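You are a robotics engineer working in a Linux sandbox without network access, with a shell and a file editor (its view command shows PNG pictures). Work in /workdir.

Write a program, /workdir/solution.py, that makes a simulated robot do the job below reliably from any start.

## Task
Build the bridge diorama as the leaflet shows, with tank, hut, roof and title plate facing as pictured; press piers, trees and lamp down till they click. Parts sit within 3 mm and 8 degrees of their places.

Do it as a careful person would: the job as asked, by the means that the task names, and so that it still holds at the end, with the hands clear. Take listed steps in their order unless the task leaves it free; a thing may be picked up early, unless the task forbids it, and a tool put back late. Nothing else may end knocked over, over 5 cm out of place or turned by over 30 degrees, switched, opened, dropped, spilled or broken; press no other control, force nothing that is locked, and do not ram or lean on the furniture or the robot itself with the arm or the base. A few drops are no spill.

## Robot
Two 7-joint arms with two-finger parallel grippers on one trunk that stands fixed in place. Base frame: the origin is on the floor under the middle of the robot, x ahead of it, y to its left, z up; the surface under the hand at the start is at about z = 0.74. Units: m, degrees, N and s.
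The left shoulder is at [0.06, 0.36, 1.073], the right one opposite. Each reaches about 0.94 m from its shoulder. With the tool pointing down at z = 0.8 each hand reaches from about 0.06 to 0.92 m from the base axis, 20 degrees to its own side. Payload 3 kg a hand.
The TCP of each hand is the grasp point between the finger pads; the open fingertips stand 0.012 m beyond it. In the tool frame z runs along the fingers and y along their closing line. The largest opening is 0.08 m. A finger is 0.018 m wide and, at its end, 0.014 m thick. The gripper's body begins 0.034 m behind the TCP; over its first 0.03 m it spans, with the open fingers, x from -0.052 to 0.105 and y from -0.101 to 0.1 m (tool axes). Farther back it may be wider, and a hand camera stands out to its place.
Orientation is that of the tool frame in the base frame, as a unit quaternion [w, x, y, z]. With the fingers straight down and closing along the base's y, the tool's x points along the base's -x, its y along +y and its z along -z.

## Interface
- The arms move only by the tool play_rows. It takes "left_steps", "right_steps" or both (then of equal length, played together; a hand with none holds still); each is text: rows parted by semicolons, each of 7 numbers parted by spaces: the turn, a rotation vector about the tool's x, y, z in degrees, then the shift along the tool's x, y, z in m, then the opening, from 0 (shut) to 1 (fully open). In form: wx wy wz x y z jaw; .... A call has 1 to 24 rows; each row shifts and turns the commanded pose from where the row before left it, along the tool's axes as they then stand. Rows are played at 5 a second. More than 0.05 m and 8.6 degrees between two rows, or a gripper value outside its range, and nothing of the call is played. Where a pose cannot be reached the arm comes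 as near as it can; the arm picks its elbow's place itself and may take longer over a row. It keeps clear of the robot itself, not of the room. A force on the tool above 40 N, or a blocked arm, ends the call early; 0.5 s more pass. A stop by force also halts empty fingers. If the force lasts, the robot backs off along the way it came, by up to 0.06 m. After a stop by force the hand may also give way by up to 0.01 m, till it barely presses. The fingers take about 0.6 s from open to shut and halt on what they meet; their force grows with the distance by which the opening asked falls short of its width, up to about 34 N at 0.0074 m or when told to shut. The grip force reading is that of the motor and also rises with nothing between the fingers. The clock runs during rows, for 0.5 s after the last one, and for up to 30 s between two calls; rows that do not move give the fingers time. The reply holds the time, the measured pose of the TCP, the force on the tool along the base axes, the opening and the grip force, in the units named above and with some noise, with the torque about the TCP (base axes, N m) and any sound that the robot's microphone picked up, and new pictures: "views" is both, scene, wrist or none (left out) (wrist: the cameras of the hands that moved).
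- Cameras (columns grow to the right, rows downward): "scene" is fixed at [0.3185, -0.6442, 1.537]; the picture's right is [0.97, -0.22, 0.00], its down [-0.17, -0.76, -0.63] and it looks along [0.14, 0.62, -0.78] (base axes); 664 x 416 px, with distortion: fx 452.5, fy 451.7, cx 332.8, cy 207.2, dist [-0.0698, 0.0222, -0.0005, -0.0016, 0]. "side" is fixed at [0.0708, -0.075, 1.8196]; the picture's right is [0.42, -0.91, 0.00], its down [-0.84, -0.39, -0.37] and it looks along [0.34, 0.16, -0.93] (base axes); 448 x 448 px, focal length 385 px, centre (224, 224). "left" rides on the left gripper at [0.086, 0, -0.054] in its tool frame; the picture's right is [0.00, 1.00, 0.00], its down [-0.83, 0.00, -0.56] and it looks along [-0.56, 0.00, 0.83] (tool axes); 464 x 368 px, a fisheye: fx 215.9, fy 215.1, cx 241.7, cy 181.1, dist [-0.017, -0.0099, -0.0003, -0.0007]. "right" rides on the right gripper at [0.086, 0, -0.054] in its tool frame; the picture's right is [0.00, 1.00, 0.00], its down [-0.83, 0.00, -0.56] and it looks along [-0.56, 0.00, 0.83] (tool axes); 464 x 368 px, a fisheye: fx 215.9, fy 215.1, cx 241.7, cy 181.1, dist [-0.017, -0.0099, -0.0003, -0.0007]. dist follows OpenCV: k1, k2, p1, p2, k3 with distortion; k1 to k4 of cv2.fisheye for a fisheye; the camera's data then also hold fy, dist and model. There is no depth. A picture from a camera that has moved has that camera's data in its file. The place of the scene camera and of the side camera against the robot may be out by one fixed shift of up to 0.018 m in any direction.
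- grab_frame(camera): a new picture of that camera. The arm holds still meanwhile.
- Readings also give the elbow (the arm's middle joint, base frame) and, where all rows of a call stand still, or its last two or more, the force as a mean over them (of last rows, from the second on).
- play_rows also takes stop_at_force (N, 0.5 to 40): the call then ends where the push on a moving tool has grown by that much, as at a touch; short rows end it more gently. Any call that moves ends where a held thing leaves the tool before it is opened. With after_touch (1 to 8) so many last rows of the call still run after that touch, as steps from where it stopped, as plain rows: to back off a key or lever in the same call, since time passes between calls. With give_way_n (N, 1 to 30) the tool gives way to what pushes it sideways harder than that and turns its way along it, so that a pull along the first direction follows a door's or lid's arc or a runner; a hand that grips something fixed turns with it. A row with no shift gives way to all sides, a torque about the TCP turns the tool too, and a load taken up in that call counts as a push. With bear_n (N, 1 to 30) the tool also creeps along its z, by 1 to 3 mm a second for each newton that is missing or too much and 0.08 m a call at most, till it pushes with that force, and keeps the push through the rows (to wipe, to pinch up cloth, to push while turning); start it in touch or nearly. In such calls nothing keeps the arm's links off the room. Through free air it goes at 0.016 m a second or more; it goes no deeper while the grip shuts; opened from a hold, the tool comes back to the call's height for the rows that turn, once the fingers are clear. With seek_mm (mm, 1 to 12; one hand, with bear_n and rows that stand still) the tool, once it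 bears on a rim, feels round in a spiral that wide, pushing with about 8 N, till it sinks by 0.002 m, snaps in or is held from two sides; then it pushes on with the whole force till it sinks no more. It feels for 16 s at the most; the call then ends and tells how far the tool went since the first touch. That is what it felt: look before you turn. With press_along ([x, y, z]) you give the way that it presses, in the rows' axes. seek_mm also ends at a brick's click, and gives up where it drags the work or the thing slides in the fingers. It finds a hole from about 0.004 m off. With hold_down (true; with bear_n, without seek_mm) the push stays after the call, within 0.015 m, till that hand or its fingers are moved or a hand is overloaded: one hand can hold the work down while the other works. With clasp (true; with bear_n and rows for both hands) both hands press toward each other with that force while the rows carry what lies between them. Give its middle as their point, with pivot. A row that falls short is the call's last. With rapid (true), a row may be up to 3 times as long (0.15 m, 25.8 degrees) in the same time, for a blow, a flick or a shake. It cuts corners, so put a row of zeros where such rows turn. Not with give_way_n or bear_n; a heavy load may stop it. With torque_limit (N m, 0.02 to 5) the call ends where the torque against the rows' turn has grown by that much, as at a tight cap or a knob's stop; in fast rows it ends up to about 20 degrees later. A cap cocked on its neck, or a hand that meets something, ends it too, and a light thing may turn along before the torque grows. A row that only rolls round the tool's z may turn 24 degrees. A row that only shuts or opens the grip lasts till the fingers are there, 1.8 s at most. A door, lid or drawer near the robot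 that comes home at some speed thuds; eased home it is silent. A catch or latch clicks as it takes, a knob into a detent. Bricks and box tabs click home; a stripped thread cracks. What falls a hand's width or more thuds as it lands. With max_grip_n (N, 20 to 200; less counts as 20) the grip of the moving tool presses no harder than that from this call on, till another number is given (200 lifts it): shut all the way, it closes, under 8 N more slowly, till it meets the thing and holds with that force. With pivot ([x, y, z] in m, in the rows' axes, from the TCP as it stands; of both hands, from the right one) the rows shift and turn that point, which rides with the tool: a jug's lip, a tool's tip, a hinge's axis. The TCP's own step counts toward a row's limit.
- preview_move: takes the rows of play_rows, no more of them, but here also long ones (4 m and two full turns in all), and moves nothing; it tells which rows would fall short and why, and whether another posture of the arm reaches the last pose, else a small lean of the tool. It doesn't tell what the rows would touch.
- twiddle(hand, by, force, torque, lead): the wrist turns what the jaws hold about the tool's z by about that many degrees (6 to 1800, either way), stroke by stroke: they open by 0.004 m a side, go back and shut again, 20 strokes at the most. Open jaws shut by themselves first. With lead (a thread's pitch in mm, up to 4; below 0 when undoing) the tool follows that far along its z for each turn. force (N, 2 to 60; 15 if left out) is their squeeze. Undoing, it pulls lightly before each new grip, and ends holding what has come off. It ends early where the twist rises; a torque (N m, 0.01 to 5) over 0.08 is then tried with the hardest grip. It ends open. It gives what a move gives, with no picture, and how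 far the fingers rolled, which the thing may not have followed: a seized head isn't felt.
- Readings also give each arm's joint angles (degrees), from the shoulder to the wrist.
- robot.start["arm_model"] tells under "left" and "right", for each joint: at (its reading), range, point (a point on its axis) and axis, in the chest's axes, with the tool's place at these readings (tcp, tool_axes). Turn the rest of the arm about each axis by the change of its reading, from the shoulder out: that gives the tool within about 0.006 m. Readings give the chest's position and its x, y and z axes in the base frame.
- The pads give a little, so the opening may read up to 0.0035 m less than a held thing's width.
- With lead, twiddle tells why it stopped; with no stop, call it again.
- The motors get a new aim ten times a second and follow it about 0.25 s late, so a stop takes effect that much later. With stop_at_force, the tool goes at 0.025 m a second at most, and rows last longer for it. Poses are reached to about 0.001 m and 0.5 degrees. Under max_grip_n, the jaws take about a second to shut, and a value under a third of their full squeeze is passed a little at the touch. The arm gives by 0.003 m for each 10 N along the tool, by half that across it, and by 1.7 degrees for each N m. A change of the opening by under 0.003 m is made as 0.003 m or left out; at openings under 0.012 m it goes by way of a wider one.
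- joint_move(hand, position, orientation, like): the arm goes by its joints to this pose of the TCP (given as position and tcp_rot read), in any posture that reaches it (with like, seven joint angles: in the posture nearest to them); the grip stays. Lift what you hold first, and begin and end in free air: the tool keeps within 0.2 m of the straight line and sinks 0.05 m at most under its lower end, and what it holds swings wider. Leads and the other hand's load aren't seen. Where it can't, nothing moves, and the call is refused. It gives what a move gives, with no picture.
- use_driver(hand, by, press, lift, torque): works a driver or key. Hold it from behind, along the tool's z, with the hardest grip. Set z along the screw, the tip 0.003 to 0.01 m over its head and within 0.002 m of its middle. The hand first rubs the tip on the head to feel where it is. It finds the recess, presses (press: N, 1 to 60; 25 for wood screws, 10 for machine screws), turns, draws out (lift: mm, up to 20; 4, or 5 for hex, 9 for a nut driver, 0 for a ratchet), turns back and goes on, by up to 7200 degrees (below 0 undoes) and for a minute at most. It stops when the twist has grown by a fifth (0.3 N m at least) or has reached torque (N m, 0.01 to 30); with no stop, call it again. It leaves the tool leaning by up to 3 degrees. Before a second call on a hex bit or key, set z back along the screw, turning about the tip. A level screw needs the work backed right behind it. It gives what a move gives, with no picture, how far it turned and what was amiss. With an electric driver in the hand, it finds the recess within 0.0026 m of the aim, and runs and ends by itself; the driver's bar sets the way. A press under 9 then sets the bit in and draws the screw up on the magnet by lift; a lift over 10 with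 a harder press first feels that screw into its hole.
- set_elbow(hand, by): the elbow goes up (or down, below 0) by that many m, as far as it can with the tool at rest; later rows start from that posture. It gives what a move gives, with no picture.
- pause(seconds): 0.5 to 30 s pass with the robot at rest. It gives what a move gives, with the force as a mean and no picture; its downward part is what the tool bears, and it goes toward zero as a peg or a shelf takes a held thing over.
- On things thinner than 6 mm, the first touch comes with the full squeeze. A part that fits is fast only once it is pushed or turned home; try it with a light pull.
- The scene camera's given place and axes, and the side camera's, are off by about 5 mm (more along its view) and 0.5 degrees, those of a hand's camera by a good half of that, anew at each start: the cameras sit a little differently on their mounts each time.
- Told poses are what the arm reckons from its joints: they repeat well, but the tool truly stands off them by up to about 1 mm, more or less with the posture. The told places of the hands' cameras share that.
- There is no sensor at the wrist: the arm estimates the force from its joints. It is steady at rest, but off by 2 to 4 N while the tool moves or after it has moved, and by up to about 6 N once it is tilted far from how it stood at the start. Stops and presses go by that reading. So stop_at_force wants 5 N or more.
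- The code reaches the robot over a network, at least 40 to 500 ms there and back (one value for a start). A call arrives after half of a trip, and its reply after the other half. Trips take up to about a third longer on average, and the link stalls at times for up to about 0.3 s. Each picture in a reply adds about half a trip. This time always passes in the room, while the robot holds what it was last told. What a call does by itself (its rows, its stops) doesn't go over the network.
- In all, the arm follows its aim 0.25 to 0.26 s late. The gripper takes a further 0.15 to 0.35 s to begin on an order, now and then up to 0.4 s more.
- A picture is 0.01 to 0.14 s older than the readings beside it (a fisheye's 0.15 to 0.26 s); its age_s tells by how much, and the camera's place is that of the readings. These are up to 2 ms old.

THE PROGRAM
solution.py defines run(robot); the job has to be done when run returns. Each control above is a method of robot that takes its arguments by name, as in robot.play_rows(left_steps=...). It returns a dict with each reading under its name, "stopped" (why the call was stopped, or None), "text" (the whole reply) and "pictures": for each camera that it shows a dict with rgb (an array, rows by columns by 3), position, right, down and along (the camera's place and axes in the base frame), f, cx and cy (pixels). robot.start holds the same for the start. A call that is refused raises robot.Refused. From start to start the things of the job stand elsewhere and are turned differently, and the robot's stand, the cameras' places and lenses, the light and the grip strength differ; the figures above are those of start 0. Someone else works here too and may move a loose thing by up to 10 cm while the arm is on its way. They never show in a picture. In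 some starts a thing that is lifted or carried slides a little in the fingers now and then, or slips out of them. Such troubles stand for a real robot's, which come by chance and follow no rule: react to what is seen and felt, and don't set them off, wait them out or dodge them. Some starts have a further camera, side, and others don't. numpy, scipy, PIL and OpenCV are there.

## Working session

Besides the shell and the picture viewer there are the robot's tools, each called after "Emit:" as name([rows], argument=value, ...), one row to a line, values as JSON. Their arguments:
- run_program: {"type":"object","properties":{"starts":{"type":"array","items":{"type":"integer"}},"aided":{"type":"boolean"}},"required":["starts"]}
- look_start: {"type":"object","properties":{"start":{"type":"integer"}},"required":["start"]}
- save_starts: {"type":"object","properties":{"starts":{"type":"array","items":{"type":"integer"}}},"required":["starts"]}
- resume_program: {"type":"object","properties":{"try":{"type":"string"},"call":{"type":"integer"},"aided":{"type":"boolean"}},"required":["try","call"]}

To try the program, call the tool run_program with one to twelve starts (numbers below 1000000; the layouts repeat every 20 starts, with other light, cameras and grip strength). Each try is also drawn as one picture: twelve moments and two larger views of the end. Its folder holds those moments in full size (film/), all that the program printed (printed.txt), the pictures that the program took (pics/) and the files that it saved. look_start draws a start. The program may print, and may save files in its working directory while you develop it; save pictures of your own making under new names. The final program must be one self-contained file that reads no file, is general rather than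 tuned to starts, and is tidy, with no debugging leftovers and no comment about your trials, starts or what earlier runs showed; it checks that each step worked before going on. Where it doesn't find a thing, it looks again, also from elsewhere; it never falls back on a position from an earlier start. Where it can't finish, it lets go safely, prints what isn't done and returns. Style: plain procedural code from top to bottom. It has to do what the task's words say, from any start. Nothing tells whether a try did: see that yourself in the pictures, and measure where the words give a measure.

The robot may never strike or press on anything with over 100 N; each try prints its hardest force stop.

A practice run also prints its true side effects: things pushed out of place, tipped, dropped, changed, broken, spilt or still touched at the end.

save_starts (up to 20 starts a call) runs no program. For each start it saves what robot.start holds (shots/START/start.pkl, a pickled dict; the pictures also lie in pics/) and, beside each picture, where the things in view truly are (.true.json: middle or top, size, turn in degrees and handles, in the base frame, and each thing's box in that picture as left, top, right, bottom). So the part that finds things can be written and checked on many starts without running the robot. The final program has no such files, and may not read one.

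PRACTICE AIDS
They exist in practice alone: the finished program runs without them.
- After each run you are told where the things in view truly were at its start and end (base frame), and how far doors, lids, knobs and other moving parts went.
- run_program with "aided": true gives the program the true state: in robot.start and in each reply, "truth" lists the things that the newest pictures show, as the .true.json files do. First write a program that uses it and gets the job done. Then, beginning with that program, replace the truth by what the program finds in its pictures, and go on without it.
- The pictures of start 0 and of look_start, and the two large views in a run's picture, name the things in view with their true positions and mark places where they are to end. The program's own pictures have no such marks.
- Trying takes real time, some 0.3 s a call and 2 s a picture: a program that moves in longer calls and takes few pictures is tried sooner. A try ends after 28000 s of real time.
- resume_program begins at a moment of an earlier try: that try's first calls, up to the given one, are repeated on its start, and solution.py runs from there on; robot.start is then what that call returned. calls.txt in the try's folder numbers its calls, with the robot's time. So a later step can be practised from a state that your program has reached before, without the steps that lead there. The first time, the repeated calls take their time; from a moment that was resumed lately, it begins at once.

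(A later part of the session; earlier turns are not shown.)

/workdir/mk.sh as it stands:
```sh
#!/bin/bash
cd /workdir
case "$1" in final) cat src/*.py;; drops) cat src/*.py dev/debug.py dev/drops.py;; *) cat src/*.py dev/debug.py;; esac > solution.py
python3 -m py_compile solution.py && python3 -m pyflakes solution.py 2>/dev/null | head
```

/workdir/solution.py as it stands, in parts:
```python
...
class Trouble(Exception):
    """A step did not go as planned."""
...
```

```bash
cd /workdir && grep -H -B3 -A3 "press False" runs/0{2,3,4}*/log.txt | cut -c1-210 | head -70; echo; echo PIER TAPS; grep -h "TAP pier" runs/0{2,3,4}*/log.txt | grep TRUE | sed 's/.*TAP pier//' | head -120
```

```text
PIER TAPS
 height 1.9 F [-2.  -1.6 -0.7] TRUE off base-axes [-0.  -0.1  2. ] tap-axes [-0.1 0.1] yaw 0.0 tilt 0
 height 1.4 F [-0.8 -1.1  0.9] TRUE off base-axes [0.  0.1 2. ] tap-axes [0.1 -0.0] yaw 0.0 tilt 1
 height 0.6 F [ 0.8 -1.3 -2.1] TRUE off base-axes [0.7 0.5 0. ] tap-axes [-0.5 0.7] yaw 0.0 tilt 0
 height 1.3 F [-0.8  0.6  2.2] TRUE off base-axes [0.4 0.4 2. ] tap-axes [-0.4 0.4] yaw 0.0 tilt 0
 height 0.8 F [ 3.6 -1.9 -4.4] TRUE off base-axes [-0.  0.  0.] tap-axes [-0.0 0.0] yaw 0.0 tilt 0
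 height 1.5 F [ 0.5 -0.2  0.5] TRUE off base-axes [-0.  1.  2.] tap-axes [1.0 -0.0] yaw 0.0 tilt 0
 height 1.7 F [-0.3 -0.1  0.7] TRUE off base-axes [0.  1.1 2. ] tap-axes [1.1 0.0] yaw 0.0 tilt 0
 height 1.2 F [0.  0.4 1. ] TRUE off base-axes [ 0.  -0.1  2. ] tap-axes [0.1 0.1] yaw -1.0 tilt 0
 height 1.3 F [-1.1  0.5  2.2] TRUE off base-axes [-0.  -0.3  2. ] tap-axes [0.3 -0.0] yaw 0.0 tilt 0
 height 1.2 F [-2.3 -0.5  1.6] TRUE off base-axes [0.  0.3 2. ] tap-axes [-0.3 0.0] yaw 0.0 tilt 0
 height 1.2 F [-1.1  0.3  0.3] TRUE off base-axes [ 0. -1.  2.] tap-axes [-1.0 -0.0] yaw 0.0 tilt 0
 height 1.3 F [-1.5 -0.6  0.7] TRUE off base-axes [0. 0. 2.] tap-axes [0.0 0.0] yaw 0.0 tilt 0
 height 1.1 F [-1.1  0.2  0.4] TRUE off base-axes [-1.  -0.3  2. ] tap-axes [0.3 -1.0] yaw 0.0 tilt 0
 height 2.1 F [ 0.1 -0.4  2. ] TRUE off base-axes [-0.  -0.7  2. ] tap-axes [0.7 -0.0] yaw 0.0 tilt 1
 height 1.2 F [-0.7  0.4 -1. ] TRUE off base-axes [0. 0. 2.] tap-axes [-0.0 -0.0] yaw 0.0 tilt 0
 height 1.5 F [-0.5 -2.1  0. ] TRUE off base-axes [0. 0. 2.] tap-axes [-0.0 -0.0] yaw 0.0 tilt 1
 height 1.1 F [-1.5 -0.8 -0.3] TRUE off base-axes [-0.1  1.3  2. ] tap-axes [1.3 0.1] yaw 0.0 tilt 0
 height 1.4 F [-2.1 -0.6 -0.8] TRUE off base-axes [0.5 0.9 2. ] tap-axes [0.9 -0.5] yaw 0.0 tilt 1
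 height 1.1 F [1.  1.3 1.7] TRUE off base-axes [-0.   0.3  2. ] tap-axes [-0.3 -0.0] yaw 0.0 tilt 0
 height 1.2 F [-1.4  0.7  0.6] TRUE off base-axes [ 0.  -0.3  2. ] tap-axes [0.3 0.0] yaw 0.0 tilt 0
 height 1.4 F [-0.5  0.6  1. ] TRUE off base-axes [0. 0. 2.] tap-axes [-0.0 -0.0] yaw 0.0 tilt 0
 height 1.5 F [-0.3 -1.   0.7] TRUE off base-axes [ 0. -1.  2.] tap-axes [-1.0 -0.0] yaw 0.0 tilt 1
 height 1.0 F [ 1.3 -0.7 -0.6] TRUE off base-axes [0.2 1.  2. ] tap-axes [-1.0 0.2] yaw 0.0 tilt 0
 height 1.4 F [-0.6  1.2  0.8] TRUE off base-axes [ 0.2 -0.1  2. ] tap-axes [0.1 0.2] yaw 0.0 tilt 0
 height 1.2 F [0.2 0.4 1. ] TRUE off base-axes [-1.  -0.3  2. ] tap-axes [0.3 -1.0] yaw 0.0 tilt 0
 height 1.0 F [-1.  1.  2.] TRUE off base-axes [0.  1.3 2. ] tap-axes [-1.3 0.0] yaw 1.0 tilt 0
 height 1.3 F [-1.4 -0.7  4. ] TRUE off base-axes [0.2 0.4 2. ] tap-axes [-0.4 0.2] yaw 1.0 tilt 0
 height -0.2 F [ 1.  -1.2 -1.1] TRUE off base-axes [-0.4  0.6  0. ] tap-axes [0.6 0.4] yaw 0.0 tilt 0
 height 1.2 F [-0.2  0.5  0.2] TRUE off base-axes [0.  0.7 2. ] tap-axes [0.7 -0.0] yaw 1.0 tilt 1
 height 1.4 F [-0.3  0.5  2. ] TRUE off base-axes [0.  1.3 2. ] tap-axes [1.3 -0.0] yaw 1.0 tilt 0
 height 1.6 F [ 0.3 -0.5 -0.2] TRUE off base-axes [-0.3  0.1  2. ] tap-axes [0.1 0.3] yaw 0.0 tilt 1
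 height 1.7 F [-1.3 -0.4 -0.9] TRUE off base-axes [ 0.3 -0.1  2. ] tap-axes [-0.1 -0.3] yaw 0.0 tilt 0
 height 1.2 F [-1.3  1.1  1.8] TRUE off base-axes [-0.  0.  2.] tap-axes [-0.0 0.0] yaw 0.0 tilt 1
 height 5.2 F [ 0.5  1.3 -1.3] TRUE off base-axes [ 0. -1.  2.] tap-axes [-1.0 -0.0] yaw 0.0 tilt 1
 height 0.1 F [ 2.9  1.1 -0.5] TRUE off base-axes [ 0. -1.  2.] tap-axes [-1.0 -0.0] yaw 0.0 tilt 0
 height 1.0 F [-1.2  0.4  1. ] TRUE off base-axes [-0.2 -0.5  2. ] tap-axes [-0.5 0.2] yaw 1.0 tilt 0
 height 1.4 F [-1.1 -0.7 -1.2] TRUE off base-axes [ 0.2 -0.2  2. ] tap-axes [-0.2 -0.2] yaw 0.0 tilt 0
 height -0.1 F [ 2.5  1.4 -2.4] TRUE off base-axes [-0.1 -0.2  0. ] tap-axes [-0.2 0.1] yaw 0.0 tilt 0
 height 1.6 F [ 0.1  1.4 -0.7] TRUE off base-axes [0.1 0.2 2. ] tap-axes [0.2 -0.1] yaw 0.0 tilt 1
 height 1.2 F [-0.1  1.2  1.3] TRUE off base-axes [-0.   0.3  2. ] tap-axes [0.3 0.0] yaw 0.0 tilt 0
 height 1.0 F [-0.3  2.4  0.4] TRUE off base-axes [ 1.  -0.3  2. ] tap-axes [-0.3 -1.0] yaw 1.0 tilt 0
 height 1.2 F [0.5 0.4 2.6] TRUE off base-axes [-0.  -0.1  2. ] tap-axes [-0.1 0.1] yaw 1.0 tilt 0
 height 1.6 F [1.6 1.3 2.2] TRUE off base-axes [0.  0.1 2. ] tap-axes [0.1 -0.1] yaw 0.0 tilt 0
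 height 1.4 F [0.6 0.6 1. ] TRUE off base-axes [-0.3  0.6  2. ] tap-axes [-0.6 -0.3] yaw 0.0 tilt 0
 height 1.4 F [2.4 0.8 0.1] TRUE off base-axes [-0.5  0.5  2. ] tap-axes [-0.5 -0.5] yaw 0.0 tilt 0
 height 1.6 F [2.7 0.2 1. ] TRUE off base-axes [-0.4 -0.4  2. ] tap-axes [0.4 -0.4] yaw 0.0 tilt 1
 height 1.5 F [2.3 0.4 0.7] TRUE off base-axes [-0.5  0.5  2. ] tap-axes [-0.5 -0.5] yaw 0.0 tilt 1
 height 0.7 F [ 2.3  1.4 -1. ] TRUE off base-axes [-0. -1.  2.] tap-axes [-1.0 0.0] yaw 0.0 tilt 1
 height 1.3 F [-0.1  0.  -0.1] TRUE off base-axes [-0.  1.  2.] tap-axes [1.0 -0.0] yaw 0.0 tilt 1
 height 1.5 F [0.2 0.3 0.6] TRUE off base-axes [0.  1.1 2. ] tap-axes [1.1 -0.0] yaw 0.0 tilt 1
 height 1.4 F [-0.3  0.7  0. ] TRUE off base-axes [ 0.  -0.1  2. ] tap-axes [0.1 0.0] yaw 0.0 tilt 1
 height 1.3 F [ 0.1 -1.   1.7] TRUE off base-axes [-0.  -0.3  2. ] tap-axes [0.3 -0.0] yaw 1.0 tilt 0
 height 1.3 F [ 0.5 -2.8  1.2] TRUE off base-axes [1.  0.3 2. ] tap-axes [-0.3 1.0] yaw 1.0 tilt 0
 height 1.3 F [-2.2 -0.6 -0.5] TRUE off base-axes [0. 0. 2.] tap-axes [-0.0 -0.0] yaw 0.0 tilt 0
 height 0.9 F [-1.5 -0.2  1.4] TRUE off base-axes [0. 0. 2.] tap-axes [0.0 0.0] yaw 0.0 tilt 0
 height 1.0 F [-0.8  0.1  1.5] TRUE off base-axes [-1.  -0.3  2. ] tap-axes [0.3 -1.0] yaw 0.0 tilt 1
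 height 1.6 F [1.  0.4 0.2] TRUE off base-axes [0.  0.3 2. ] tap-axes [-0.3 0.0] yaw 0.0 tilt 1
 height 1.4 F [-1.2 -0.2  2.9] TRUE off base-axes [1. 0. 1.] tap-axes [-0.0 -1.0] yaw 0.0 tilt 0
 height 1.3 F [-0.8  0.5  0.5] TRUE off base-axes [0. 1. 2.] tap-axes [1.0 -0.0] yaw 0.0 tilt 0
 height 1.4 F [ 0.3 -0.1  0.3] TRUE off base-axes [-0.1  1.3  2. ] tap-axes [1.3 0.1] yaw 0.0 tilt 0
 height 1.3 F [ 1.8 -0.8 -0.4] TRUE off base-axes [ 0.8 -0.1  2. ] tap-axes [-0.1 -0.8] yaw 0.0 tilt 0
 height 0.7 F [-1.5 -0.8 -0.9] TRUE off base-axes [ 0.  -0.7  2. ] tap-axes [0.7 0.0] yaw 0.0 tilt 0
 height 1.2 F [-0.8 -1.4 -1.7] TRUE off base-axes [ 0.  -0.3  2. ] tap-axes [0.3 0.0] yaw 0.0 tilt 0
 height 0.9 F [ 1.3  0.2 -0.5] TRUE off base-axes [0. 0. 2.] tap-axes [0.0 0.0] yaw 0.0 tilt 1
 height -0.1 F [-1.1  0.1 -2.8] TRUE off base-axes [ 0. -1.  0.] tap-axes [-1.0 0.0] yaw 0.0 tilt 0
 height 1.3 F [ 1.  -0.3  0.3] TRUE off base-axes [1. 0. 2.] tap-axes [-0.0 -1.0] yaw 0.0 tilt 1
 height 0.7 F [-0.2 -0.1  1. ] TRUE off base-axes [ 0. -1.  2.] tap-axes [-1.0 0.0] yaw 0.0 tilt 1
 height 0.8 F [-1.1 -0.3  1.7] TRUE off base-axes [-0.8  1.4  2. ] tap-axes [-1.3 -0.8] yaw 0.0 tilt 0
 height 1.3 F [ 0.2 -2.3 -0.2] TRUE off base-axes [ 0.2 -0.1  2. ] tap-axes [0.1 0.2] yaw 0.0 tilt 0
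 height 1.2 F [ 1.3 -0.9  1. ] TRUE off base-axes [ 1.  -0.3  2. ] tap-axes [0.3 1.0] yaw 1.0 tilt 1
 height 1.0 F [-0.2 -1.3  1. ] TRUE off base-axes [0.  0.3 2. ] tap-axes [-0.3 0.0] yaw 0.0 tilt 1
 height 1.3 F [-0.7 -0.4  1. ] TRUE off base-axes [0.2 0.4 2. ] tap-axes [-0.4 0.2] yaw 1.0 tilt 0
 height 1.8 F [ 1.7 -0.3  2. ] TRUE off base-axes [ 0.8 -0.1  2. ] tap-axes [-0.1 -0.8] yaw 1.0 tilt 0
 height 1.5 F [-0.9  1.   2.1] TRUE off base-axes [1.  0.7 2. ] tap-axes [0.7 -1.0] yaw 0.0 tilt 0
 height 1.4 F [-2.3 -0.5  0.5] TRUE off base-axes [0.  1.3 2. ] tap-axes [1.3 -0.0] yaw 1.0 tilt 1
 height 1.2 F [-0.6 -0.5 -1.1] TRUE off base-axes [-0.2 -0.9  2. ] tap-axes [-0.9 0.2] yaw 0.0 tilt 0
 height 1.2 F [-0.1 -0.9  0. ] TRUE off base-axes [ 0.4 -1.1  2. ] tap-axes [-1.1 -0.4] yaw 0.0 tilt 0
 height 1.2 F [ 0.5 -0.8 -0.2] TRUE off base-axes [-0.  0.  2.] tap-axes [0.0 0.0] yaw 0.0 tilt 0
 height 1.3 F [-0.2  1.4  1.2] TRUE off base-axes [1. 0. 1.] tap-axes [-0.0 -1.0] yaw 0.0 tilt 0
 height 1.0 F [-1.   0.8  0.7] TRUE off base-axes [-0.2 -0.5  2. ] tap-axes [-0.5 0.2] yaw 1.0 tilt 1
 height -0.7 F [-0.3  0.5 -0.1] TRUE off base-axes [0.2 0.5 2. ] tap-axes [0.5 -0.2] yaw 0.0 tilt 0
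 height 0.6 F [ 0.3 -2.6 -0.8] TRUE off base-axes [ 0.9 -0.3  2. ] tap-axes [-0.3 -0.9] yaw 0.0 tilt 1
 height 1.5 F [-0.2 -2.   0.1] TRUE off base-axes [0.1 0.2 2. ] tap-axes [0.2 -0.1] yaw 0.0 tilt 0
 height 1.1 F [-1.7 -0.6  0.2] TRUE off base-axes [ 1.  -0.7  2. ] tap-axes [-0.7 -1.0] yaw 0.0 tilt 0
 height 1.4 F [-2.6 -0.7  2.1] TRUE off base-axes [ 0.  -0.3  2. ] tap-axes [-0.3 -0.0] yaw 0.0 tilt 1
 height 1.5 F [0.8 0.  0.6] TRUE off base-axes [-0.  -0.1  2. ] tap-axes [-0.1 0.1] yaw 0.0 tilt 0
 height 1.7 F [ 0.8 -0.6  1. ] TRUE off base-axes [-0.   1.1  2. ] tap-axes [1.1 -0.0] yaw 1.0 tilt 0
 height 0.7 F [-0.6  0.   2.4] TRUE off base-axes [-0.3  0.6  2. ] tap-axes [-0.6 -0.3] yaw 0.0 tilt 1
 height 1.7 F [ 0.4 -0.5  0.4] TRUE off base-axes [0.4 0.4 2. ] tap-axes [-0.4 0.4] yaw 0.0 tilt 1
 height 1.7 F [ 0.8  0.1 -0.3] TRUE off base-axes [-0.  0.  2.] tap-axes [-0.0 0.0] yaw 0.0 tilt 0
 height 1.2 F [-0.2 -1.  -1.1] TRUE off base-axes [-0.   0.1  2. ] tap-axes [0.1 0.1] yaw 0.0 tilt 0
 height 0.6 F [-0.4  0.1  1.2] TRUE off base-axes [-0.  -1.1  2. ] tap-axes [-1.1 0.0] yaw 0.0 tilt 0
 height 1.2 F [-1.   1.  -0.5] TRUE off base-axes [0.  0.7 2. ] tap-axes [-0.7 0.0] yaw 0.0 tilt 0
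 height 1.1 F [0.1 0.3 2.4] TRUE off base-axes [0.  0.3 2. ] tap-axes [-0.3 0.0] yaw 0.0 tilt 0
 height 1.2 F [-0.5  0.2  1.4] TRUE off base-axes [0. 0. 2.] tap-axes [0.0 -0.0] yaw 0.0 tilt 0
 height 0.9 F [-0.3 -0.1  0.6] TRUE off base-axes [0. 0. 2.] tap-axes [0.0 0.0] yaw 0.0 tilt 0
 height 1.3 F [-0.7 -0.3  0.6] TRUE off base-axes [0.  0.7 2. ] tap-axes [-0.7 0.0] yaw 0.0 tilt 0
 height 1.2 F [-0.9  0.4  0.1] TRUE off base-axes [0.  0.3 2. ] tap-axes [-0.3 0.0] yaw 0.0 tilt 0
 height 1.7 F [ 1.7 -1.4  4.2] TRUE off base-axes [-1.  0.  2.] tap-axes [-0.0 1.0] yaw 0.0 tilt 0
 height 2.0 F [ 1.6 -0.5 -0.3] TRUE off base-axes [0. 0. 2.] tap-axes [-0.0 0.0] yaw 0.0 tilt 0
 height 1.1 F [ 0.1 -1.5  2.2] TRUE off base-axes [0.2 0.4 2. ] tap-axes [0.4 -0.1] yaw 0.0 tilt 0
 height 1.2 F [ 0.7 -0.3  1.8] TRUE off base-axes [-0.2 -0.4  2. ] tap-axes [-0.4 0.2] yaw 0.0 tilt 0
 height 1.1 F [-0.8 -0.7 -0.6] TRUE off base-axes [-0.   0.3  2. ] tap-axes [-0.3 -0.0] yaw 0.0 tilt 0
 height 1.1 F [-0.8  0.7  1.8] TRUE off base-axes [ 1.  -0.3  2. ] tap-axes [0.3 1.0] yaw 0.0 tilt 0
 height 1.2 F [0.  2.6 1. ] TRUE off base-axes [0. 0. 2.] tap-axes [0.0 0.0] yaw 0.0 tilt 0
 height 1.5 F [ 0.4 -0.2 -0.5] TRUE off base-axes [0. 0. 2.] tap-axes [0.0 0.0] yaw 0.0 tilt 0
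 height 1.1 F [1.1 0.4 0.7] TRUE off base-axes [1.1 0.7 2. ] tap-axes [-0.7 1.1] yaw 0.0 tilt 0
 height 0.9 F [0.1 0.7 3.9] TRUE off base-axes [ 0.2 -0.1  1. ] tap-axes [0.1 0.2] yaw 0.0 tilt 0
 height 1.0 F [-0.9  1.5  0.2] TRUE off base-axes [0.  0.7 2. ] tap-axes [-0.7 0.0] yaw 0.0 tilt 0
 height 1.1 F [-1.4  1.6  0.4] TRUE off base-axes [0.  0.3 2. ] tap-axes [-0.3 0.0] yaw 0.0 tilt 0
 height 1.6 F [ 0.4 -2.1 -0.1] TRUE off base-axes [0.4 0.1 2. ] tap-axes [0.1 -0.4] yaw 0.0 tilt 0
 height 1.4 F [-0.4 -0.8  3.5] TRUE off base-axes [ 0.8 -0.8  2. ] tap-axes [-0.8 -0.8] yaw 0.0 tilt 0
 height 1.2 F [-0.2 -0.1 -0.2] TRUE off base-axes [1.  0.7 2. ] tap-axes [0.7 -1.0] yaw 0.0 tilt 0
 height 1.5 F [0.1 0.2 0. ] TRUE off base-axes [1.  1.3 2. ] tap-axes [1.3 -1.0] yaw 1.0 tilt 1
 height 1.1 F [-0.5 -2.3  2.5] TRUE off base-axes [-0.3  0.1  2. ] tap-axes [0.1 0.3] yaw 0.0 tilt 1
 height 1.0 F [ 0.6 -2.   0.5] TRUE off base-axes [-0.6 -1.2  2. ] tap-axes [-1.2 0.5] yaw 0.0 tilt 0
 height 1.1 F [ 0.5 -0.5  3.8] TRUE off base-axes [0.2 0.4 1. ] tap-axes [-0.4 0.2] yaw 1.0 tilt 0
 height 1.2 F [ 1.1  1.5 -1.4] TRUE off base-axes [ 0.8 -0.8  2. ] tap-axes [-0.8 -0.8] yaw 0.0 tilt 1
 height 1.5 F [-1.2  1.2  0.8] TRUE off base-axes [-0.  0.  2.] tap-axes [0.0 0.0] yaw 0.0 tilt 0
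 height -2.4 F [-0.2  1.7  1.2] TRUE off base-axes [ 0. -1.  2.] tap-axes [-1.0 -0.0] yaw 0.0 tilt 0
```

```bash
cd /workdir && sed -n 20,125p src/20_models.py; cat src/32_fit.py
```

```text
    "wall": (0.067, 0.017, -0.65, 0.003, 0.55),
    "door": (-0.2, -0.021, -1.3, 0.006, 0.35),
    "glass": (-0.035, 0.003, -1.4, 0.008, 0.3),
    "tile": (0.33, -0.12, -0.8, 0.004, 0.35),
    "iron": (-0.005, 0.0, -1.35, 0.003, 0.22),
    "glow": (0.13, 0.035, -0.2, 0.006, 0.3),
    "bark": (0.128, -0.006, -1.35, 0.005, 0.35),
    "leaves": (0.077, 0.204, -1.0, 0.008, 0.35),
    "paper": (0.025, 0.01, -0.2, 0.005, 0.3),
    "ink": (0.06, 0.05, -1.1, 0.08, 0.2),
    "robot": (0.004, 0.006, -0.8, 0.003, 0.6),
}
MATERIALS = list(COLOURS)
PALETTE = np.array(list(COLOURS.values()), np.float32)
BOTH = (-1, 1)
PEGS = [(102, -46), (-108, -56), (-122, 58)]


def fence(material, x, y, half_x, half_y, wall, z0, z1):
    """Four walls round a rectangle."""
    return ([(material, box(x + s * half_x, x + s * (half_x + wall), y - half_y - wall, y + half_y + wall, z0, z1))
             for s in BOTH] +
            [(material, box(x - half_x - wall, x + half_x + wall, y + s * half_y, y + s * (half_y + wall), z0, z1))
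             for s in BOTH])


def strut(x0, x1):
    return prism("y", -2, 2, [(x0 - 1.5, 5), (x0 + 1.5, 5), (x1 + 1.5, 31), (x1 - 1.5, 31)])


def printed(outline):
    """A picture on the leaflet's leaning face, given across it and up it."""
    return "ink", [(u, v / 2 - 96.5 - proud, v * 0.866) for u, v in outline for proud in (-1, 0.3)]


SOLIDS = {
    "leaflet": [("paper", prism("x", -210, 210, [(-96.5, 0), (56.5, 265), (60, 265), (96.5, 0)])),
                printed([(38, 10), (165, 10), (165, 78), (38, 78)]),
                printed([(-160, 30), (-67, 11), (-45, 43), (-58, 55), (-139, 71)])],
    "base": [("plinth", box(-162, 162, -88, 88, 2.7, 12)), ("plinth", box(-145, 145, -70, 70, 0, 2.7)),
             ("water", box(-76.8, 76.8, -84, 84, 12, 12.7)), ("stone", box(105.7, 134.3, 42.7, 71.3, 42, 47))]
    + [("grass on soil", box(76.8 * s, 158 * s, 27.8 * t, 84 * t, 12, 42)) for s in BOTH for t in BOTH]
    + [("road on soil", box(76.8 * s, 158 * s, -27.8, 27.8, 12, 42)) for s in BOTH]
    + fence("stone", -40, 0, 10.7, 44.8, 2.7, 12, 18.8) + fence("stone", 40, 0, 10.7, 44.8, 2.7, 12, 18.8)
    + fence("plinth", 0, -72, 38.3, 7.3, 2.9, 12, 18.7)
    + [("peg", lathe([(3, 42), (3, 49), (2, 51)], x, y, 8)) for x, y in PEGS],
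    "pier": [("stone", box(-10, 10, -44, 44, 0, 20))]
    + [("lug", box(-10, 10, a * s, b * s, 20, 26)) for s in BOTH for a, b in ((28.6, 31.6), (40.6, 44))],
    "deck": [("wood", box(-75, 75, -28, 28, 0, 8))] + [("wood", box(-75, 75, 25.3 * s, 28 * s, 8, 10.6)) for s in BOTH],
    "truss": [("steel", box(-75, 75, -4, 4, 0, 7)), ("steel", box(-52, 52, -2.5, 2.5, 29.2, 33.7))]
    + [("steel", strut(a * s, b * s)) for s in BOTH for a, b in ((73.5, 49), (24.5, 49), (24.5, 0))],
    "tank": [("olive", [(x, y * s, z) for s in BOTH for x, y, z in (
                 (-55, 23.6, 0), (23.7, 23.6, 0), (-66.4, 25, 13.6), (-64.3, 25, 19), (29.6, 25, 15.6),
                 (16.6, 25, 19), (37, 17.5, 13.8))]),
             ("olive", [(x, y * s, z) for s in BOTH for x, y, z in (
                 (-38, 13.6, 18), (-23, 19.4, 18), (-5.5, 18, 18), (5, 5, 18),
                 (-34, 12.6, 32.2), (-21, 16.2, 32.2), (-3.4, 15.2, 32.2), (6, 5.4, 32.2))]),
             ("barrel", box(0, 67, -1.05, 1.05, 26.7, 28.8))],
    "plate": [("brass", prism("x", -38, 38, [(7, 0), (-7, 0), (-7, 6), (-2, 18.7), (7, 18.7)]))],
    "hut": fence("wall", 0, 0, 15, 15, 3, 0, 34)
    + [("door", box(-12, -1, -18.1, -17, 0, 26)), ("glass", box(4, 13, -18.1, -17, 14, 25))]
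    + [("glass", box(17 * s, 18.1 * s, -7, 7, 14, 25)) for s in BOTH],
    "roof": [("tile", prism("x", -21, 21, [(-22.2, 7), (22.2, 7), (22.2, 10), (0, 23.2), (-22.2, 10)])),
             ("wall", box(-14.5, 14.5, -14.5, 14.5, 0, 7))],
    "tree": [("bark", lathe([(12, 0), (12, 3)])), ("bark", lathe([(6.2, 3), (6.2, 10), (3.6, 14.5)], sides=8)),
             ("bark", lathe([(3.6, 14.5), (3.6, 21)], sides=8)),
             ("leaves", lathe([(8.3, 21), (13.2, 27), (14, 35), (14, 53), (11.9, 63), (8.7, 71), (2.4, 79)],
                              sides=12))],
    "lamp": [("iron", lathe([(10, 0), (10, 3)])), ("iron", lathe([(7, 3), (7, 15), (2.8, 19)], sides=12)),
             ("iron", lathe([(2.8, 19), (1.95, 52)], sides=8)), ("glow", lathe([(2.9, 52), (5.1, 62)], sides=12)),
             ("iron", lathe([(7.2, 62), (7.2, 62.6), (0.3, 67)], sides=12))],
    "finger": [("robot", box(-10.5, 10.5, -1, 16, -9, 13.5)), ("robot", box(-13, 13, 4, 28, -50, -6))],
}
SHAPES = {kind: make_shape(solids, {"leaflet": 10, "base": 5}.get(kind, 3)) for kind, solids in SOLIDS.items()}

# The materials that a thing is recognised by.
LOOKS = {"base": "grass road water soil", "leaflet": "ink", "deck": "wood", "tank": "olive barrel", "roof": "tile",
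         "truss": "steel", "plate": "brass", "tree": "leaves bark", "pier": "stone lug",
         "hut": "wall door glass", "lamp": "iron glow"}
FIXTURES = ("base", "leaflet")
UPRIGHT = np.eye(4)
# The ways that a thing usually rests on the table.
USUAL_RESTS = {"pier": [UPRIGHT, turn("y", 90)], "tree": [UPRIGHT, turn("y", 88)], "lamp": [UPRIGHT, turn("y", 92.7)]}
# Turns that leave a part the same, and those that leave it only nearly the same.
SYMMETRY = {"pier": 2, "deck": 2, "truss": 2, "roof": 2, "tree": 12, "lamp": 12}
LOOKALIKES = {"hut": [turn("z", 90), turn("z", 180), turn("z", 270)], "plate": [turn("z", 180)],
              "tank": [shift(-29) @ turn("z", 180)], "pier": [shift(z=20) @ turn("x", 180)]}
# Further turns about its middle that leave a part nearly the same, and may have happened if it fell.
TUMBLES = {"hut": [turn("x", 90), turn("x", 180), turn("x", 270), turn("y", 90), turn("y", 270)],
           "plate": [turn("x", angle) for angle in range(45, 360, 45)],
           "pier": [turn("y", 90)], "deck": [turn("x", 180)]}
# Plank joints and lettering: the edges (y, z) of the band that bears them and the strokes' places along x.
MARKS = {"deck": ((-18, 8), (18, 8), range(-63, 64, 6)),
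         "plate": ((-5.6, 9.6), (-3.4, 15.1),
                   (-31.7, -29.2, -19, -18.5, -13.7, -11.5, -6.2, -1, 1.7, 8, 11.5, 16.7, 22.7, 25.7, 31.2))}

# The leaflet's steps: each part with its place on the base (mm), facing as its model does.
STEPS = [("pier", -40, 0, 14), ("pier", 40, 0, 14), ("deck", 0, 0, 34), ("tank", 7, 0, 42),
         ("truss", 0, 36, 34), ("truss", 0, -36, 34), ("plate", 0, -72, 13.8), ("hut", 120, 57, 42),
         ("roof", 120, 57, 69), ("lamp", 102, -46, 42), ("tree", -108, -56, 42), ("tree", -122, 58, 42)]
CLICKING = ("pier", "tree", "lamp")
# Parts that bear the next one, which could not sit right without them.
BEARING = ("deck", "hut")
# Parts with which the diorama grows tall enough to stand in the hand's way.
TALL = ("tank", "hut")

# ---------------------------------------------------------------- fitting models to edges

# How far a fit may be expected to shift (m) and turn (rad) a thing, along and about three axes.
ON_TABLE = np.array([0.02, 0.02, 1e-6, 1e-6, 1e-6, 0.3])
IN_FINGERS = np.array([0.0003, 0.0015, 0.002, 0.005, 0.005, 0.01])
IN_SEAT = np.array([0.0003, 0.0003, 0.0003, 1e-6, 1e-6, 0.005])
ANY_WAY = np.array([0.003, 0.003, 0.003, 0.06, 0.06, 0.06])
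FALLEN = np.array([0.005, 0.005, 0.005, 0.2, 0.2, 0.2])


def scene_for(view, thing):
    """The thing, then the fingers and all else that may hide it or lie behind it."""
    return [thing] + fingers(view) + others(thing)


def edge_points(view, thing):
    """Points on the thing's visible edges, their pixels and normals, and the materials on both sides."""
    shape, eye = SHAPES[thing.kind], camera(view)[:3, 3]
    facing = shape.normals @ apply(inv(thing.pose), eye) + shape.offsets > 0
    start, end, left, right = shape.edges.T
    sharp = (shape.normals[left] * shape.normals[right]).sum(1) < 0.65
    shown = (facing[left] != facing[right]) | (facing[left] & sharp)
    start, end = apply(thing.pose, shape.vertices[start[shown]]), apply(thing.pose, shape.vertices[end[shown]])
    spacing = 2 + 25 * shape.radius
    counts = np.round(np.linalg.norm(project(view, start) - project(view, end), axis=1) / spacing).astype(int)
    edge = np.repeat(np.arange(len(counts)), counts)
    share = (np.arange(len(edge)) - (np.cumsum(counts) - counts)[edge] + 0.5) / counts[edge]
    points = start[edge] + (end - start)[edge] * share[:, None]
    pixels = project(view, points)
    normals = unit(project(view, points + (end - start)[edge] * 1e-3) - pixels)[:, ::-1] * (-1, 1)
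    probes = pixels + normals * np.array([0, -0.3, 0.3])[:, None, None]
    reach, material, surface, _ = (np.array(np.split(found, 3)) for found in
                                   trace(view, probes.reshape(-1, 2), scene_for(view, thing)))
    real = ((material[1] != material[2]) | ((surface[1] * surface[2]).sum(1) < 0.65)
            | (np.abs(reach[1] - reach[2]) > 4 * MM))
    keep = real & usable(view, pixels) & (reach[0] > np.linalg.norm(points - eye, axis=1) - 0.3 * MM)
    return points[keep], pixels[keep], normals[keep], material[1:, keep]


def edge_misfit(view, thing, reach):
    """Edge points, how their pixels follow them, how far off the pictured edges lie and how surely."""
    points, pixels, normals, sides = edge_points(view, thing)
    if not len(points):
        return points, points, np.zeros(0), np.zeros(0)
    steps = np.arange(-2 * reach - 4, 2 * reach + 5) / 2
    lines = pixels[:, None] + normals[:, None] * steps[:, None]
    rgb = 1 + sum(sample(view.rgb, lines + side * normals[:, None, ::-1] * (-1, 1)) for side in (-1, 0, 1)) / 3
    light = (rgb / arms[view.hand].white) ** 1.8
    change = ndimage.gaussian_filter1d(light / light.mean((1, 2), keepdims=True), 1.2, axis=1, order=1)
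    contrast = np.sqrt(change.mean(2) ** 2 + 9 * change.var(2))
    tone = tones(view, rgb)
    before, after = likeness(tone, sides[0][:, None]), likeness(tone, sides[1][:, None])
    fitting = (0.2 + before[:, :-8]) * (0.2 + after[:, 8:]) / 1.44
    reverse = (0.2 + after[:, :-8]) * (0.2 + before[:, 8:]) / 1.44
    fitting = fitting * np.minimum(1, 0.2 + fitting / reverse)
    low, middle, high = contrast[:, 3:-5], contrast[:, 4:-4], contrast[:, 5:-3]
    sure = ((middle >= low) & (middle > high)) * np.sqrt(fitting) * middle ** 2 / (middle ** 2 + 0.033 ** 2)
    best = np.arange(len(points)), (sure * np.exp(-(steps[4:-4] / reach) ** 2)).argmax(1)
    offsets = steps[4:-4][best[1]] + ((high - low) / np.maximum(2 * middle - low - high, 1e-9))[best].clip(-1, 1) / 4
    slopes = np.stack([((project(view, points + axis) - pixels) * normals).sum(1) for axis in np.eye(3) * 1e-5], 1)
    return points, slopes / 1e-5, offsets, sure[best] / (1 + (offsets / (0.35 * reach)) ** 2)


def lever(pivot, points, slopes):
    """How edge pixels follow the shifts and turns of a frame that carries the points."""
    return np.c_[slopes @ pivot[:3, :3], np.cross(points - pivot[:3, 3], slopes) @ pivot[:3, :3]]


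def refine(thing, views, freedom=ON_TABLE, axes=np.eye(3), reaches=(10, 8, 6, 4, 3, 2, 2)):
    """Moves a thing's pose onto its pictured edges; returns the share of edges that are then met."""
    moved, met = np.zeros(6), []
    for reach in reaches:
        pivot = frame(apply(thing.pose, SHAPES[thing.kind].middle), axes)
        stiffness, pull, met = np.diag(freedom ** -2.0), -moved / freedom ** 2, []
        for view in views:
            points, slopes, offsets, weights = edge_misfit(view, thing, reach)
            J = lever(pivot, points, slopes)
            stiffness, pull = stiffness + (J.T * weights) @ J, pull + (J.T * weights) @ offsets
            met += list(weights)
        step = np.linalg.solve(stiffness, pull)
        thing.pose, moved = pivot @ twist(step) @ inv(pivot) @ thing.pose, moved + step
    return sum(met) / max(len(met), 20)


def calibrate(base, views):
    """Fits the base's pose together with the places of the cameras on the hands."""
    freedom = np.r_[ON_TABLE, np.tile(np.repeat([0.004, 0.006], 3), 2)]
    moved = np.zeros(18)
    for reach in (10, 10, 8, 6, 4, 3, 2, 2, 2):
        stiffness, pull = np.diag(freedom ** -2.0), -moved / freedom ** 2
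        for view in views:
            points, slopes, offsets, weights = edge_misfit(view, base, reach)
            by_camera = -lever(camera(view), points, slopes)
            J = np.hstack([lever(base.pose, points, slopes)] + [by_camera * (view.hand == hand) for hand in HANDS])
            stiffness, pull = stiffness + (J.T * weights) @ J, pull + (J.T * weights) @ offsets
        step = np.linalg.solve(stiffness, pull)
        base.pose, moved = base.pose @ twist(step[:6]), moved + step
        for hand, change in zip(HANDS, step[6:].reshape(2, 6)):
            arms[hand].mount = arms[hand].mount @ twist(change)
```

```bash
cd /workdir && ./mk.sh && cat >> solution.py <<'EOF'
_fill = fill_seat
def fill_seat(kind, seat):
    if kind != "pier": raise Trouble("enough")
    return _fill(kind, seat)
EOF
grep -l "press False" runs/*/log.txt; grep -h -B2 -A2 "press False" runs/*/log.txt | cut -c1-160 | tail -30
```

```text
runs/015_start5/log.txt
runs/015_start8/log.txt
--
[308 516s p53]     height 0.6 F [ -1.4  -0.5 -10.6]
[308 516s p53]     height 0.6 F [ -1.4  -0.5 -10.6]
[314 524s p53]     press False F 34.6 (unloaded -9.8)
[319 530s p54]     base est-true [ 1.2 -0.1  0.8] yaw 0.2 tilt 0.1/0 z 0.3
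[319 530s p54]   SITS pier True seat [-39.6   0.7  12. ] agree 0.97 est-true [ 0.9 -0.5 -1.7] yaw 0.2 tilt 1.0/0 TRUE on base [-40.2   0.6] foot 14.0 mid 27.0 y
--
[336 560s p57]     height -0.8 F [ 1.3 -0.1 -3.9]
[336 560s p57]     height -0.8 F [ 1.3 -0.1 -3.9]
[341 567s p57]     press False F 33.2 (unloaded -10.3)
[346 574s p58]     base est-true [ 1.3 -0.6  1.2] yaw 0.2 tilt 0.2/0 z 0.7
[346 574s p58]   SITS pier False seat [-40.2   1.6  11.5] agree 0.97 est-true [ 1.7 -0.9 -1.9] yaw 0.1 tilt 1.7/0 TRUE on base [-40.2   0.6] foot 14.0 mid 27.0 
--
[363 604s p61]     height -1.6 F [ 0.7 -0.8 -3.2]
[363 604s p61]     height -1.6 F [ 0.7 -0.8 -3.2]
[368 611s p61]     press False F 33.2 (unloaded -9.3)
[373 617s p62]     base est-true [ 1.5 -0.6  1.1] yaw -0.0 tilt 0.3/0 z 0.6
[373 617s p62]   SITS pier True seat [-39.6  -0.   12.8] agree 0.98 est-true [ 0.8 -0.8 -0.7] yaw -0.1 tilt 0.9/0 TRUE on base [-40.2   0.6] foot 14.0 mid 27.0 
--
[390 646s p65]     height 0.0 F [ 0.4 -3.4 -8. ]
[390 646s p65]     height 0.0 F [ 0.4 -3.4 -8. ]
[396 655s p65]     press False F 35.1 (unloaded -10.0)
[401 661s p66]     base est-true [ 1.3 -0.6  0.8] yaw -0.0 tilt 0.1/0 z 0.3
[401 661s p66]   SITS pier False seat [-40.3   1.   11.6] agree 0.97 est-true [ 1.4 -0.7 -2.2] yaw 0.0 tilt 1.4/0 TRUE on base [-40.2   0.6] foot 14.0 mid 27.0 
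--
[418 691s p69]     height 0.7 F [-0.6 -0.5 -7.2]
[418 691s p69]     height 0.7 F [-0.6 -0.5 -7.2]
[424 699s p69]     press False F 36.0 (unloaded -10.6)
[429 705s p70]     base est-true [ 0.7 -0.4  1. ] yaw 0.9 tilt 0.2/0 z 0.5
[429 705s p70]   SITS pier False seat [-40.    1.9  10.7] agree 0.98 est-true [ 2.6 -0.9 -3. ] yaw -0.2 tilt 1.5/0 TRUE on base [-39.8  -1. ] foot 14.0 mid 27.0
```

Emit:
run_program(starts=[159,166,127], aided=true)

```text
start 159: the program ran to its end; ended at 268 s after 171 calls; force stops 0; side effects: none; picture: runs/059_start159/film.png
truly, at the start (base frame, m): diorama base middle [0.645, 0.088, 0.765], turned -91.0 degrees; bridge truss middle [0.69, 0.395, 0.757], turned -94.0 degrees; bridge truss middle [0.743, 0.412, 0.757], turned -100.0 degrees; bridge deck middle [0.556, 0.341, 0.745], turned 165.0 degrees; guard hut middle [0.505, 0.048, 0.757], turned 22.0 degrees; hut roof middle [0.863, -0.35, 0.751], turned 178.0 degrees; title plate middle [0.447, 0.129, 0.749], turned 53.0 degrees; forest green model middle [0.507, -0.368, 0.757], turned -146.0 degrees; bridge pier middle [0.553, 0.511, 0.75], turned -145.0 degrees; model tree middle [0.447, -0.086, 0.753], turned -116.0 degrees; bridge pier middle [0.462, 0.224, 0.75], turned -136.0 degrees; model tree middle [0.683, -0.151, 0.753], turned -132.0 degrees; model street lamp middle [0.649, -0.393, 0.748], turned 29.0 degrees; diorama leaflet middle [0.89, 0.051, 0.873], turned -98.0 degrees; blue retail carton middle [1.006, -0.303, 0.815], turned -92.0 degrees; blue retail carton middle [1.006, -0.3, 0.765], turned -88.0 degrees
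truly, at the end (base frame, m): diorama base middle [0.644, 0.087, 0.765], turned -91.0 degrees; bridge truss middle [0.69, 0.395, 0.757], turned -94.0 degrees; bridge truss middle [0.743, 0.412, 0.757], turned -100.0 degrees; bridge deck middle [0.556, 0.341, 0.745], turned 165.0 degrees; guard hut middle [0.505, 0.048, 0.757], turned 22.0 degrees; hut roof middle [0.863, -0.35, 0.751], turned 178.0 degrees; title plate middle [0.447, 0.129, 0.749], turned 53.0 degrees; forest green model middle [0.507, -0.368, 0.757], turned -146.0 degrees; bridge pier middle [0.643, 0.047, 0.767], turned -91.0 degrees; model tree middle [0.447, -0.086, 0.753], turned -116.0 degrees; bridge pier middle [0.644, 0.127, 0.767], turned 89.0 degrees; model tree middle [0.683, -0.151, 0.753], turned -132.0 degrees; model street lamp middle [0.649, -0.393, 0.748], turned 29.0 degrees
truly, parts that move: green gift box lid flap turns from 90 (shut) to 0 (open) degrees: 0 at the start, 0 to 0 on the way, 0 at the end
Stopped: enough.
Not done: deck, tank, truss, truss, plate, hut, roof, lamp, tree, tree

start 166: the program ran to its end; ended at 303 s after 189 calls; force stops 0; side effects: none; picture: runs/059_start166/film.png
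truly, at the start (base frame, m): diorama base middle [0.377, 0.144, 0.765], turned 91.0 degrees; bridge truss middle [0.492, 0.504, 0.757], turned -80.0 degrees; bridge truss middle [0.541, 0.376, 0.757], turned -87.0 degrees; bridge deck middle [0.621, 0.478, 0.745], turned -92.0 degrees; guard hut middle [0.504, -0.321, 0.757], turned -13.0 degrees; hut roof middle [0.439, -0.125, 0.751], turned -80.0 degrees; title plate middle [0.374, -0.102, 0.749], turned -77.0 degrees; forest green model middle [0.578, -0.223, 0.757], turned -37.0 degrees; bridge pier middle [0.407, 0.402, 0.75], turned 5.0 degrees; model tree middle [0.573, -0.097, 0.753], turned -89.0 degrees; bridge pier middle [0.282, 0.52, 0.75], turned 128.0 degrees; model tree middle [0.349, -0.297, 0.753], turned 92.0 degrees; model street lamp middle [0.354, -0.195, 0.748], turned 156.0 degrees; blue retail carton middle [0.806, -0.253, 0.815], turned -92.0 degrees; blue retail carton middle [0.806, -0.25, 0.765], turned -88.0 degrees; diorama leaflet middle [0.724, 0.107, 0.873], turned -89.0 degrees
truly, at the end (base frame, m): diorama base middle [0.376, 0.144, 0.765], turned 91.0 degrees; bridge truss middle [0.492, 0.504, 0.757], turned -80.0 degrees; bridge truss middle [0.541, 0.376, 0.757], turned -87.0 degrees; bridge deck middle [0.621, 0.478, 0.745], turned -92.0 degrees; guard hut middle [0.504, -0.321, 0.757], turned -13.0 degrees; hut roof middle [0.439, -0.125, 0.751], turned -80.0 degrees; title plate middle [0.374, -0.102, 0.749], turned -77.0 degrees; forest green model middle [0.578, -0.223, 0.757], turned -37.0 degrees; bridge pier middle [0.377, 0.104, 0.767], turned -89.0 degrees; model tree middle [0.573, -0.097, 0.753], turned -89.0 degrees; bridge pier middle [0.376, 0.184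, 0.767], turned -89.0 degrees; model tree middle [0.349, -0.297, 0.753], turned 92.0 degrees; model street lamp middle [0.354, -0.195, 0.748], turned 156.0 degrees
truly, parts that move: green gift box lid flap turns from 90 (shut) to 0 (open) degrees: 0 at the start, 0 to 0 on the way, 0 at the end; green gift box lid turns from 90 (shut) to 0 (open) degrees: 0 at the start, 0 to 0 on the way, 0 at the end; green gift box right lid wing turns from 90 (shut) to 0 (open) degrees: 0 at the start, 0 to 0 on the way, 0 at the end
Stopped: enough.
Not done: deck, tank, truss, truss, plate, hut, roof, lamp, tree, tree

start 127: the program ran to its end; ended at 362 s after 229 calls; force stops 0; side effects: none; picture: runs/059_start127/film.png
truly, at the start (base frame, m): diorama base middle [0.466, 0.115, 0.765], turned -90.0 degrees; bridge truss middle [0.487, 0.458, 0.757], turned -99.0 degrees; bridge truss middle [0.573, 0.393, 0.757], turned -82.0 degrees; bridge deck middle [0.347, 0.503, 0.745], turned -23.0 degrees; guard hut middle [0.365, -0.134, 0.757], turned 16.0 degrees; hut roof middle [0.379, -0.249, 0.751], turned 103.0 degrees; title plate middle [0.37, -0.19, 0.749], turned 5.0 degrees; forest green model middle [0.537, -0.359, 0.757], turned -148.0 degrees; bridge pier middle [0.373, 0.377, 0.75], turned 179.0 degrees; model tree middle [0.612, -0.064, 0.753], turned -73.0 degrees; bridge pier middle [0.309, 0.121, 0.75], turned 111.0 degrees; model tree middle [0.583, -0.222, 0.753], turned 68.0 degrees; model street lamp middle [0.365, -0.324, 0.748], turned -26.0 degrees; blue retail carton middle [0.856, -0.303, 0.815], turned -92.0 degrees; diorama leaflet middle [0.774, 0.068, 0.873], turned -91.0 degrees; blue retail carton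 middle [0.856, -0.3, 0.765], turned -88.0 degrees
truly, at the end (base frame, m): diorama base middle [0.466, 0.115, 0.765], turned -90.0 degrees; bridge truss middle [0.487, 0.458, 0.757], turned -99.0 degrees; bridge truss middle [0.573, 0.393, 0.757], turned -82.0 degrees; bridge deck middle [0.347, 0.503, 0.745], turned -23.0 degrees; guard hut middle [0.365, -0.134, 0.757], turned 16.0 degrees; hut roof middle [0.379, -0.249, 0.751], turned 103.0 degrees; title plate middle [0.37, -0.19, 0.749], turned 5.0 degrees; forest green model middle [0.537, -0.359, 0.757], turned -148.0 degrees; bridge pier middle [0.466, 0.075, 0.767], turned 90.0 degrees; model tree middle [0.612, -0.064, 0.753], turned -73.0 degrees; bridge pier middle [0.466, 0.155, 0.767], turned 90.0 degrees; model tree middle [0.583, -0.222, 0.753], turned 68.0 degrees; model street lamp middle [0.365, -0.324, 0.748], turned -26.0 degrees
truly, parts that move: green gift box lid flap turns from 90 (shut) to 0 (open) degrees: 0 at the start, 0 to 0 on the way, 0 at the end
Setback: the pier has slipped out of the fingers.
Stopped: enough.
Not done: deck, tank, truss, truss, plate, hut, roof, lamp, tree, tree
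```

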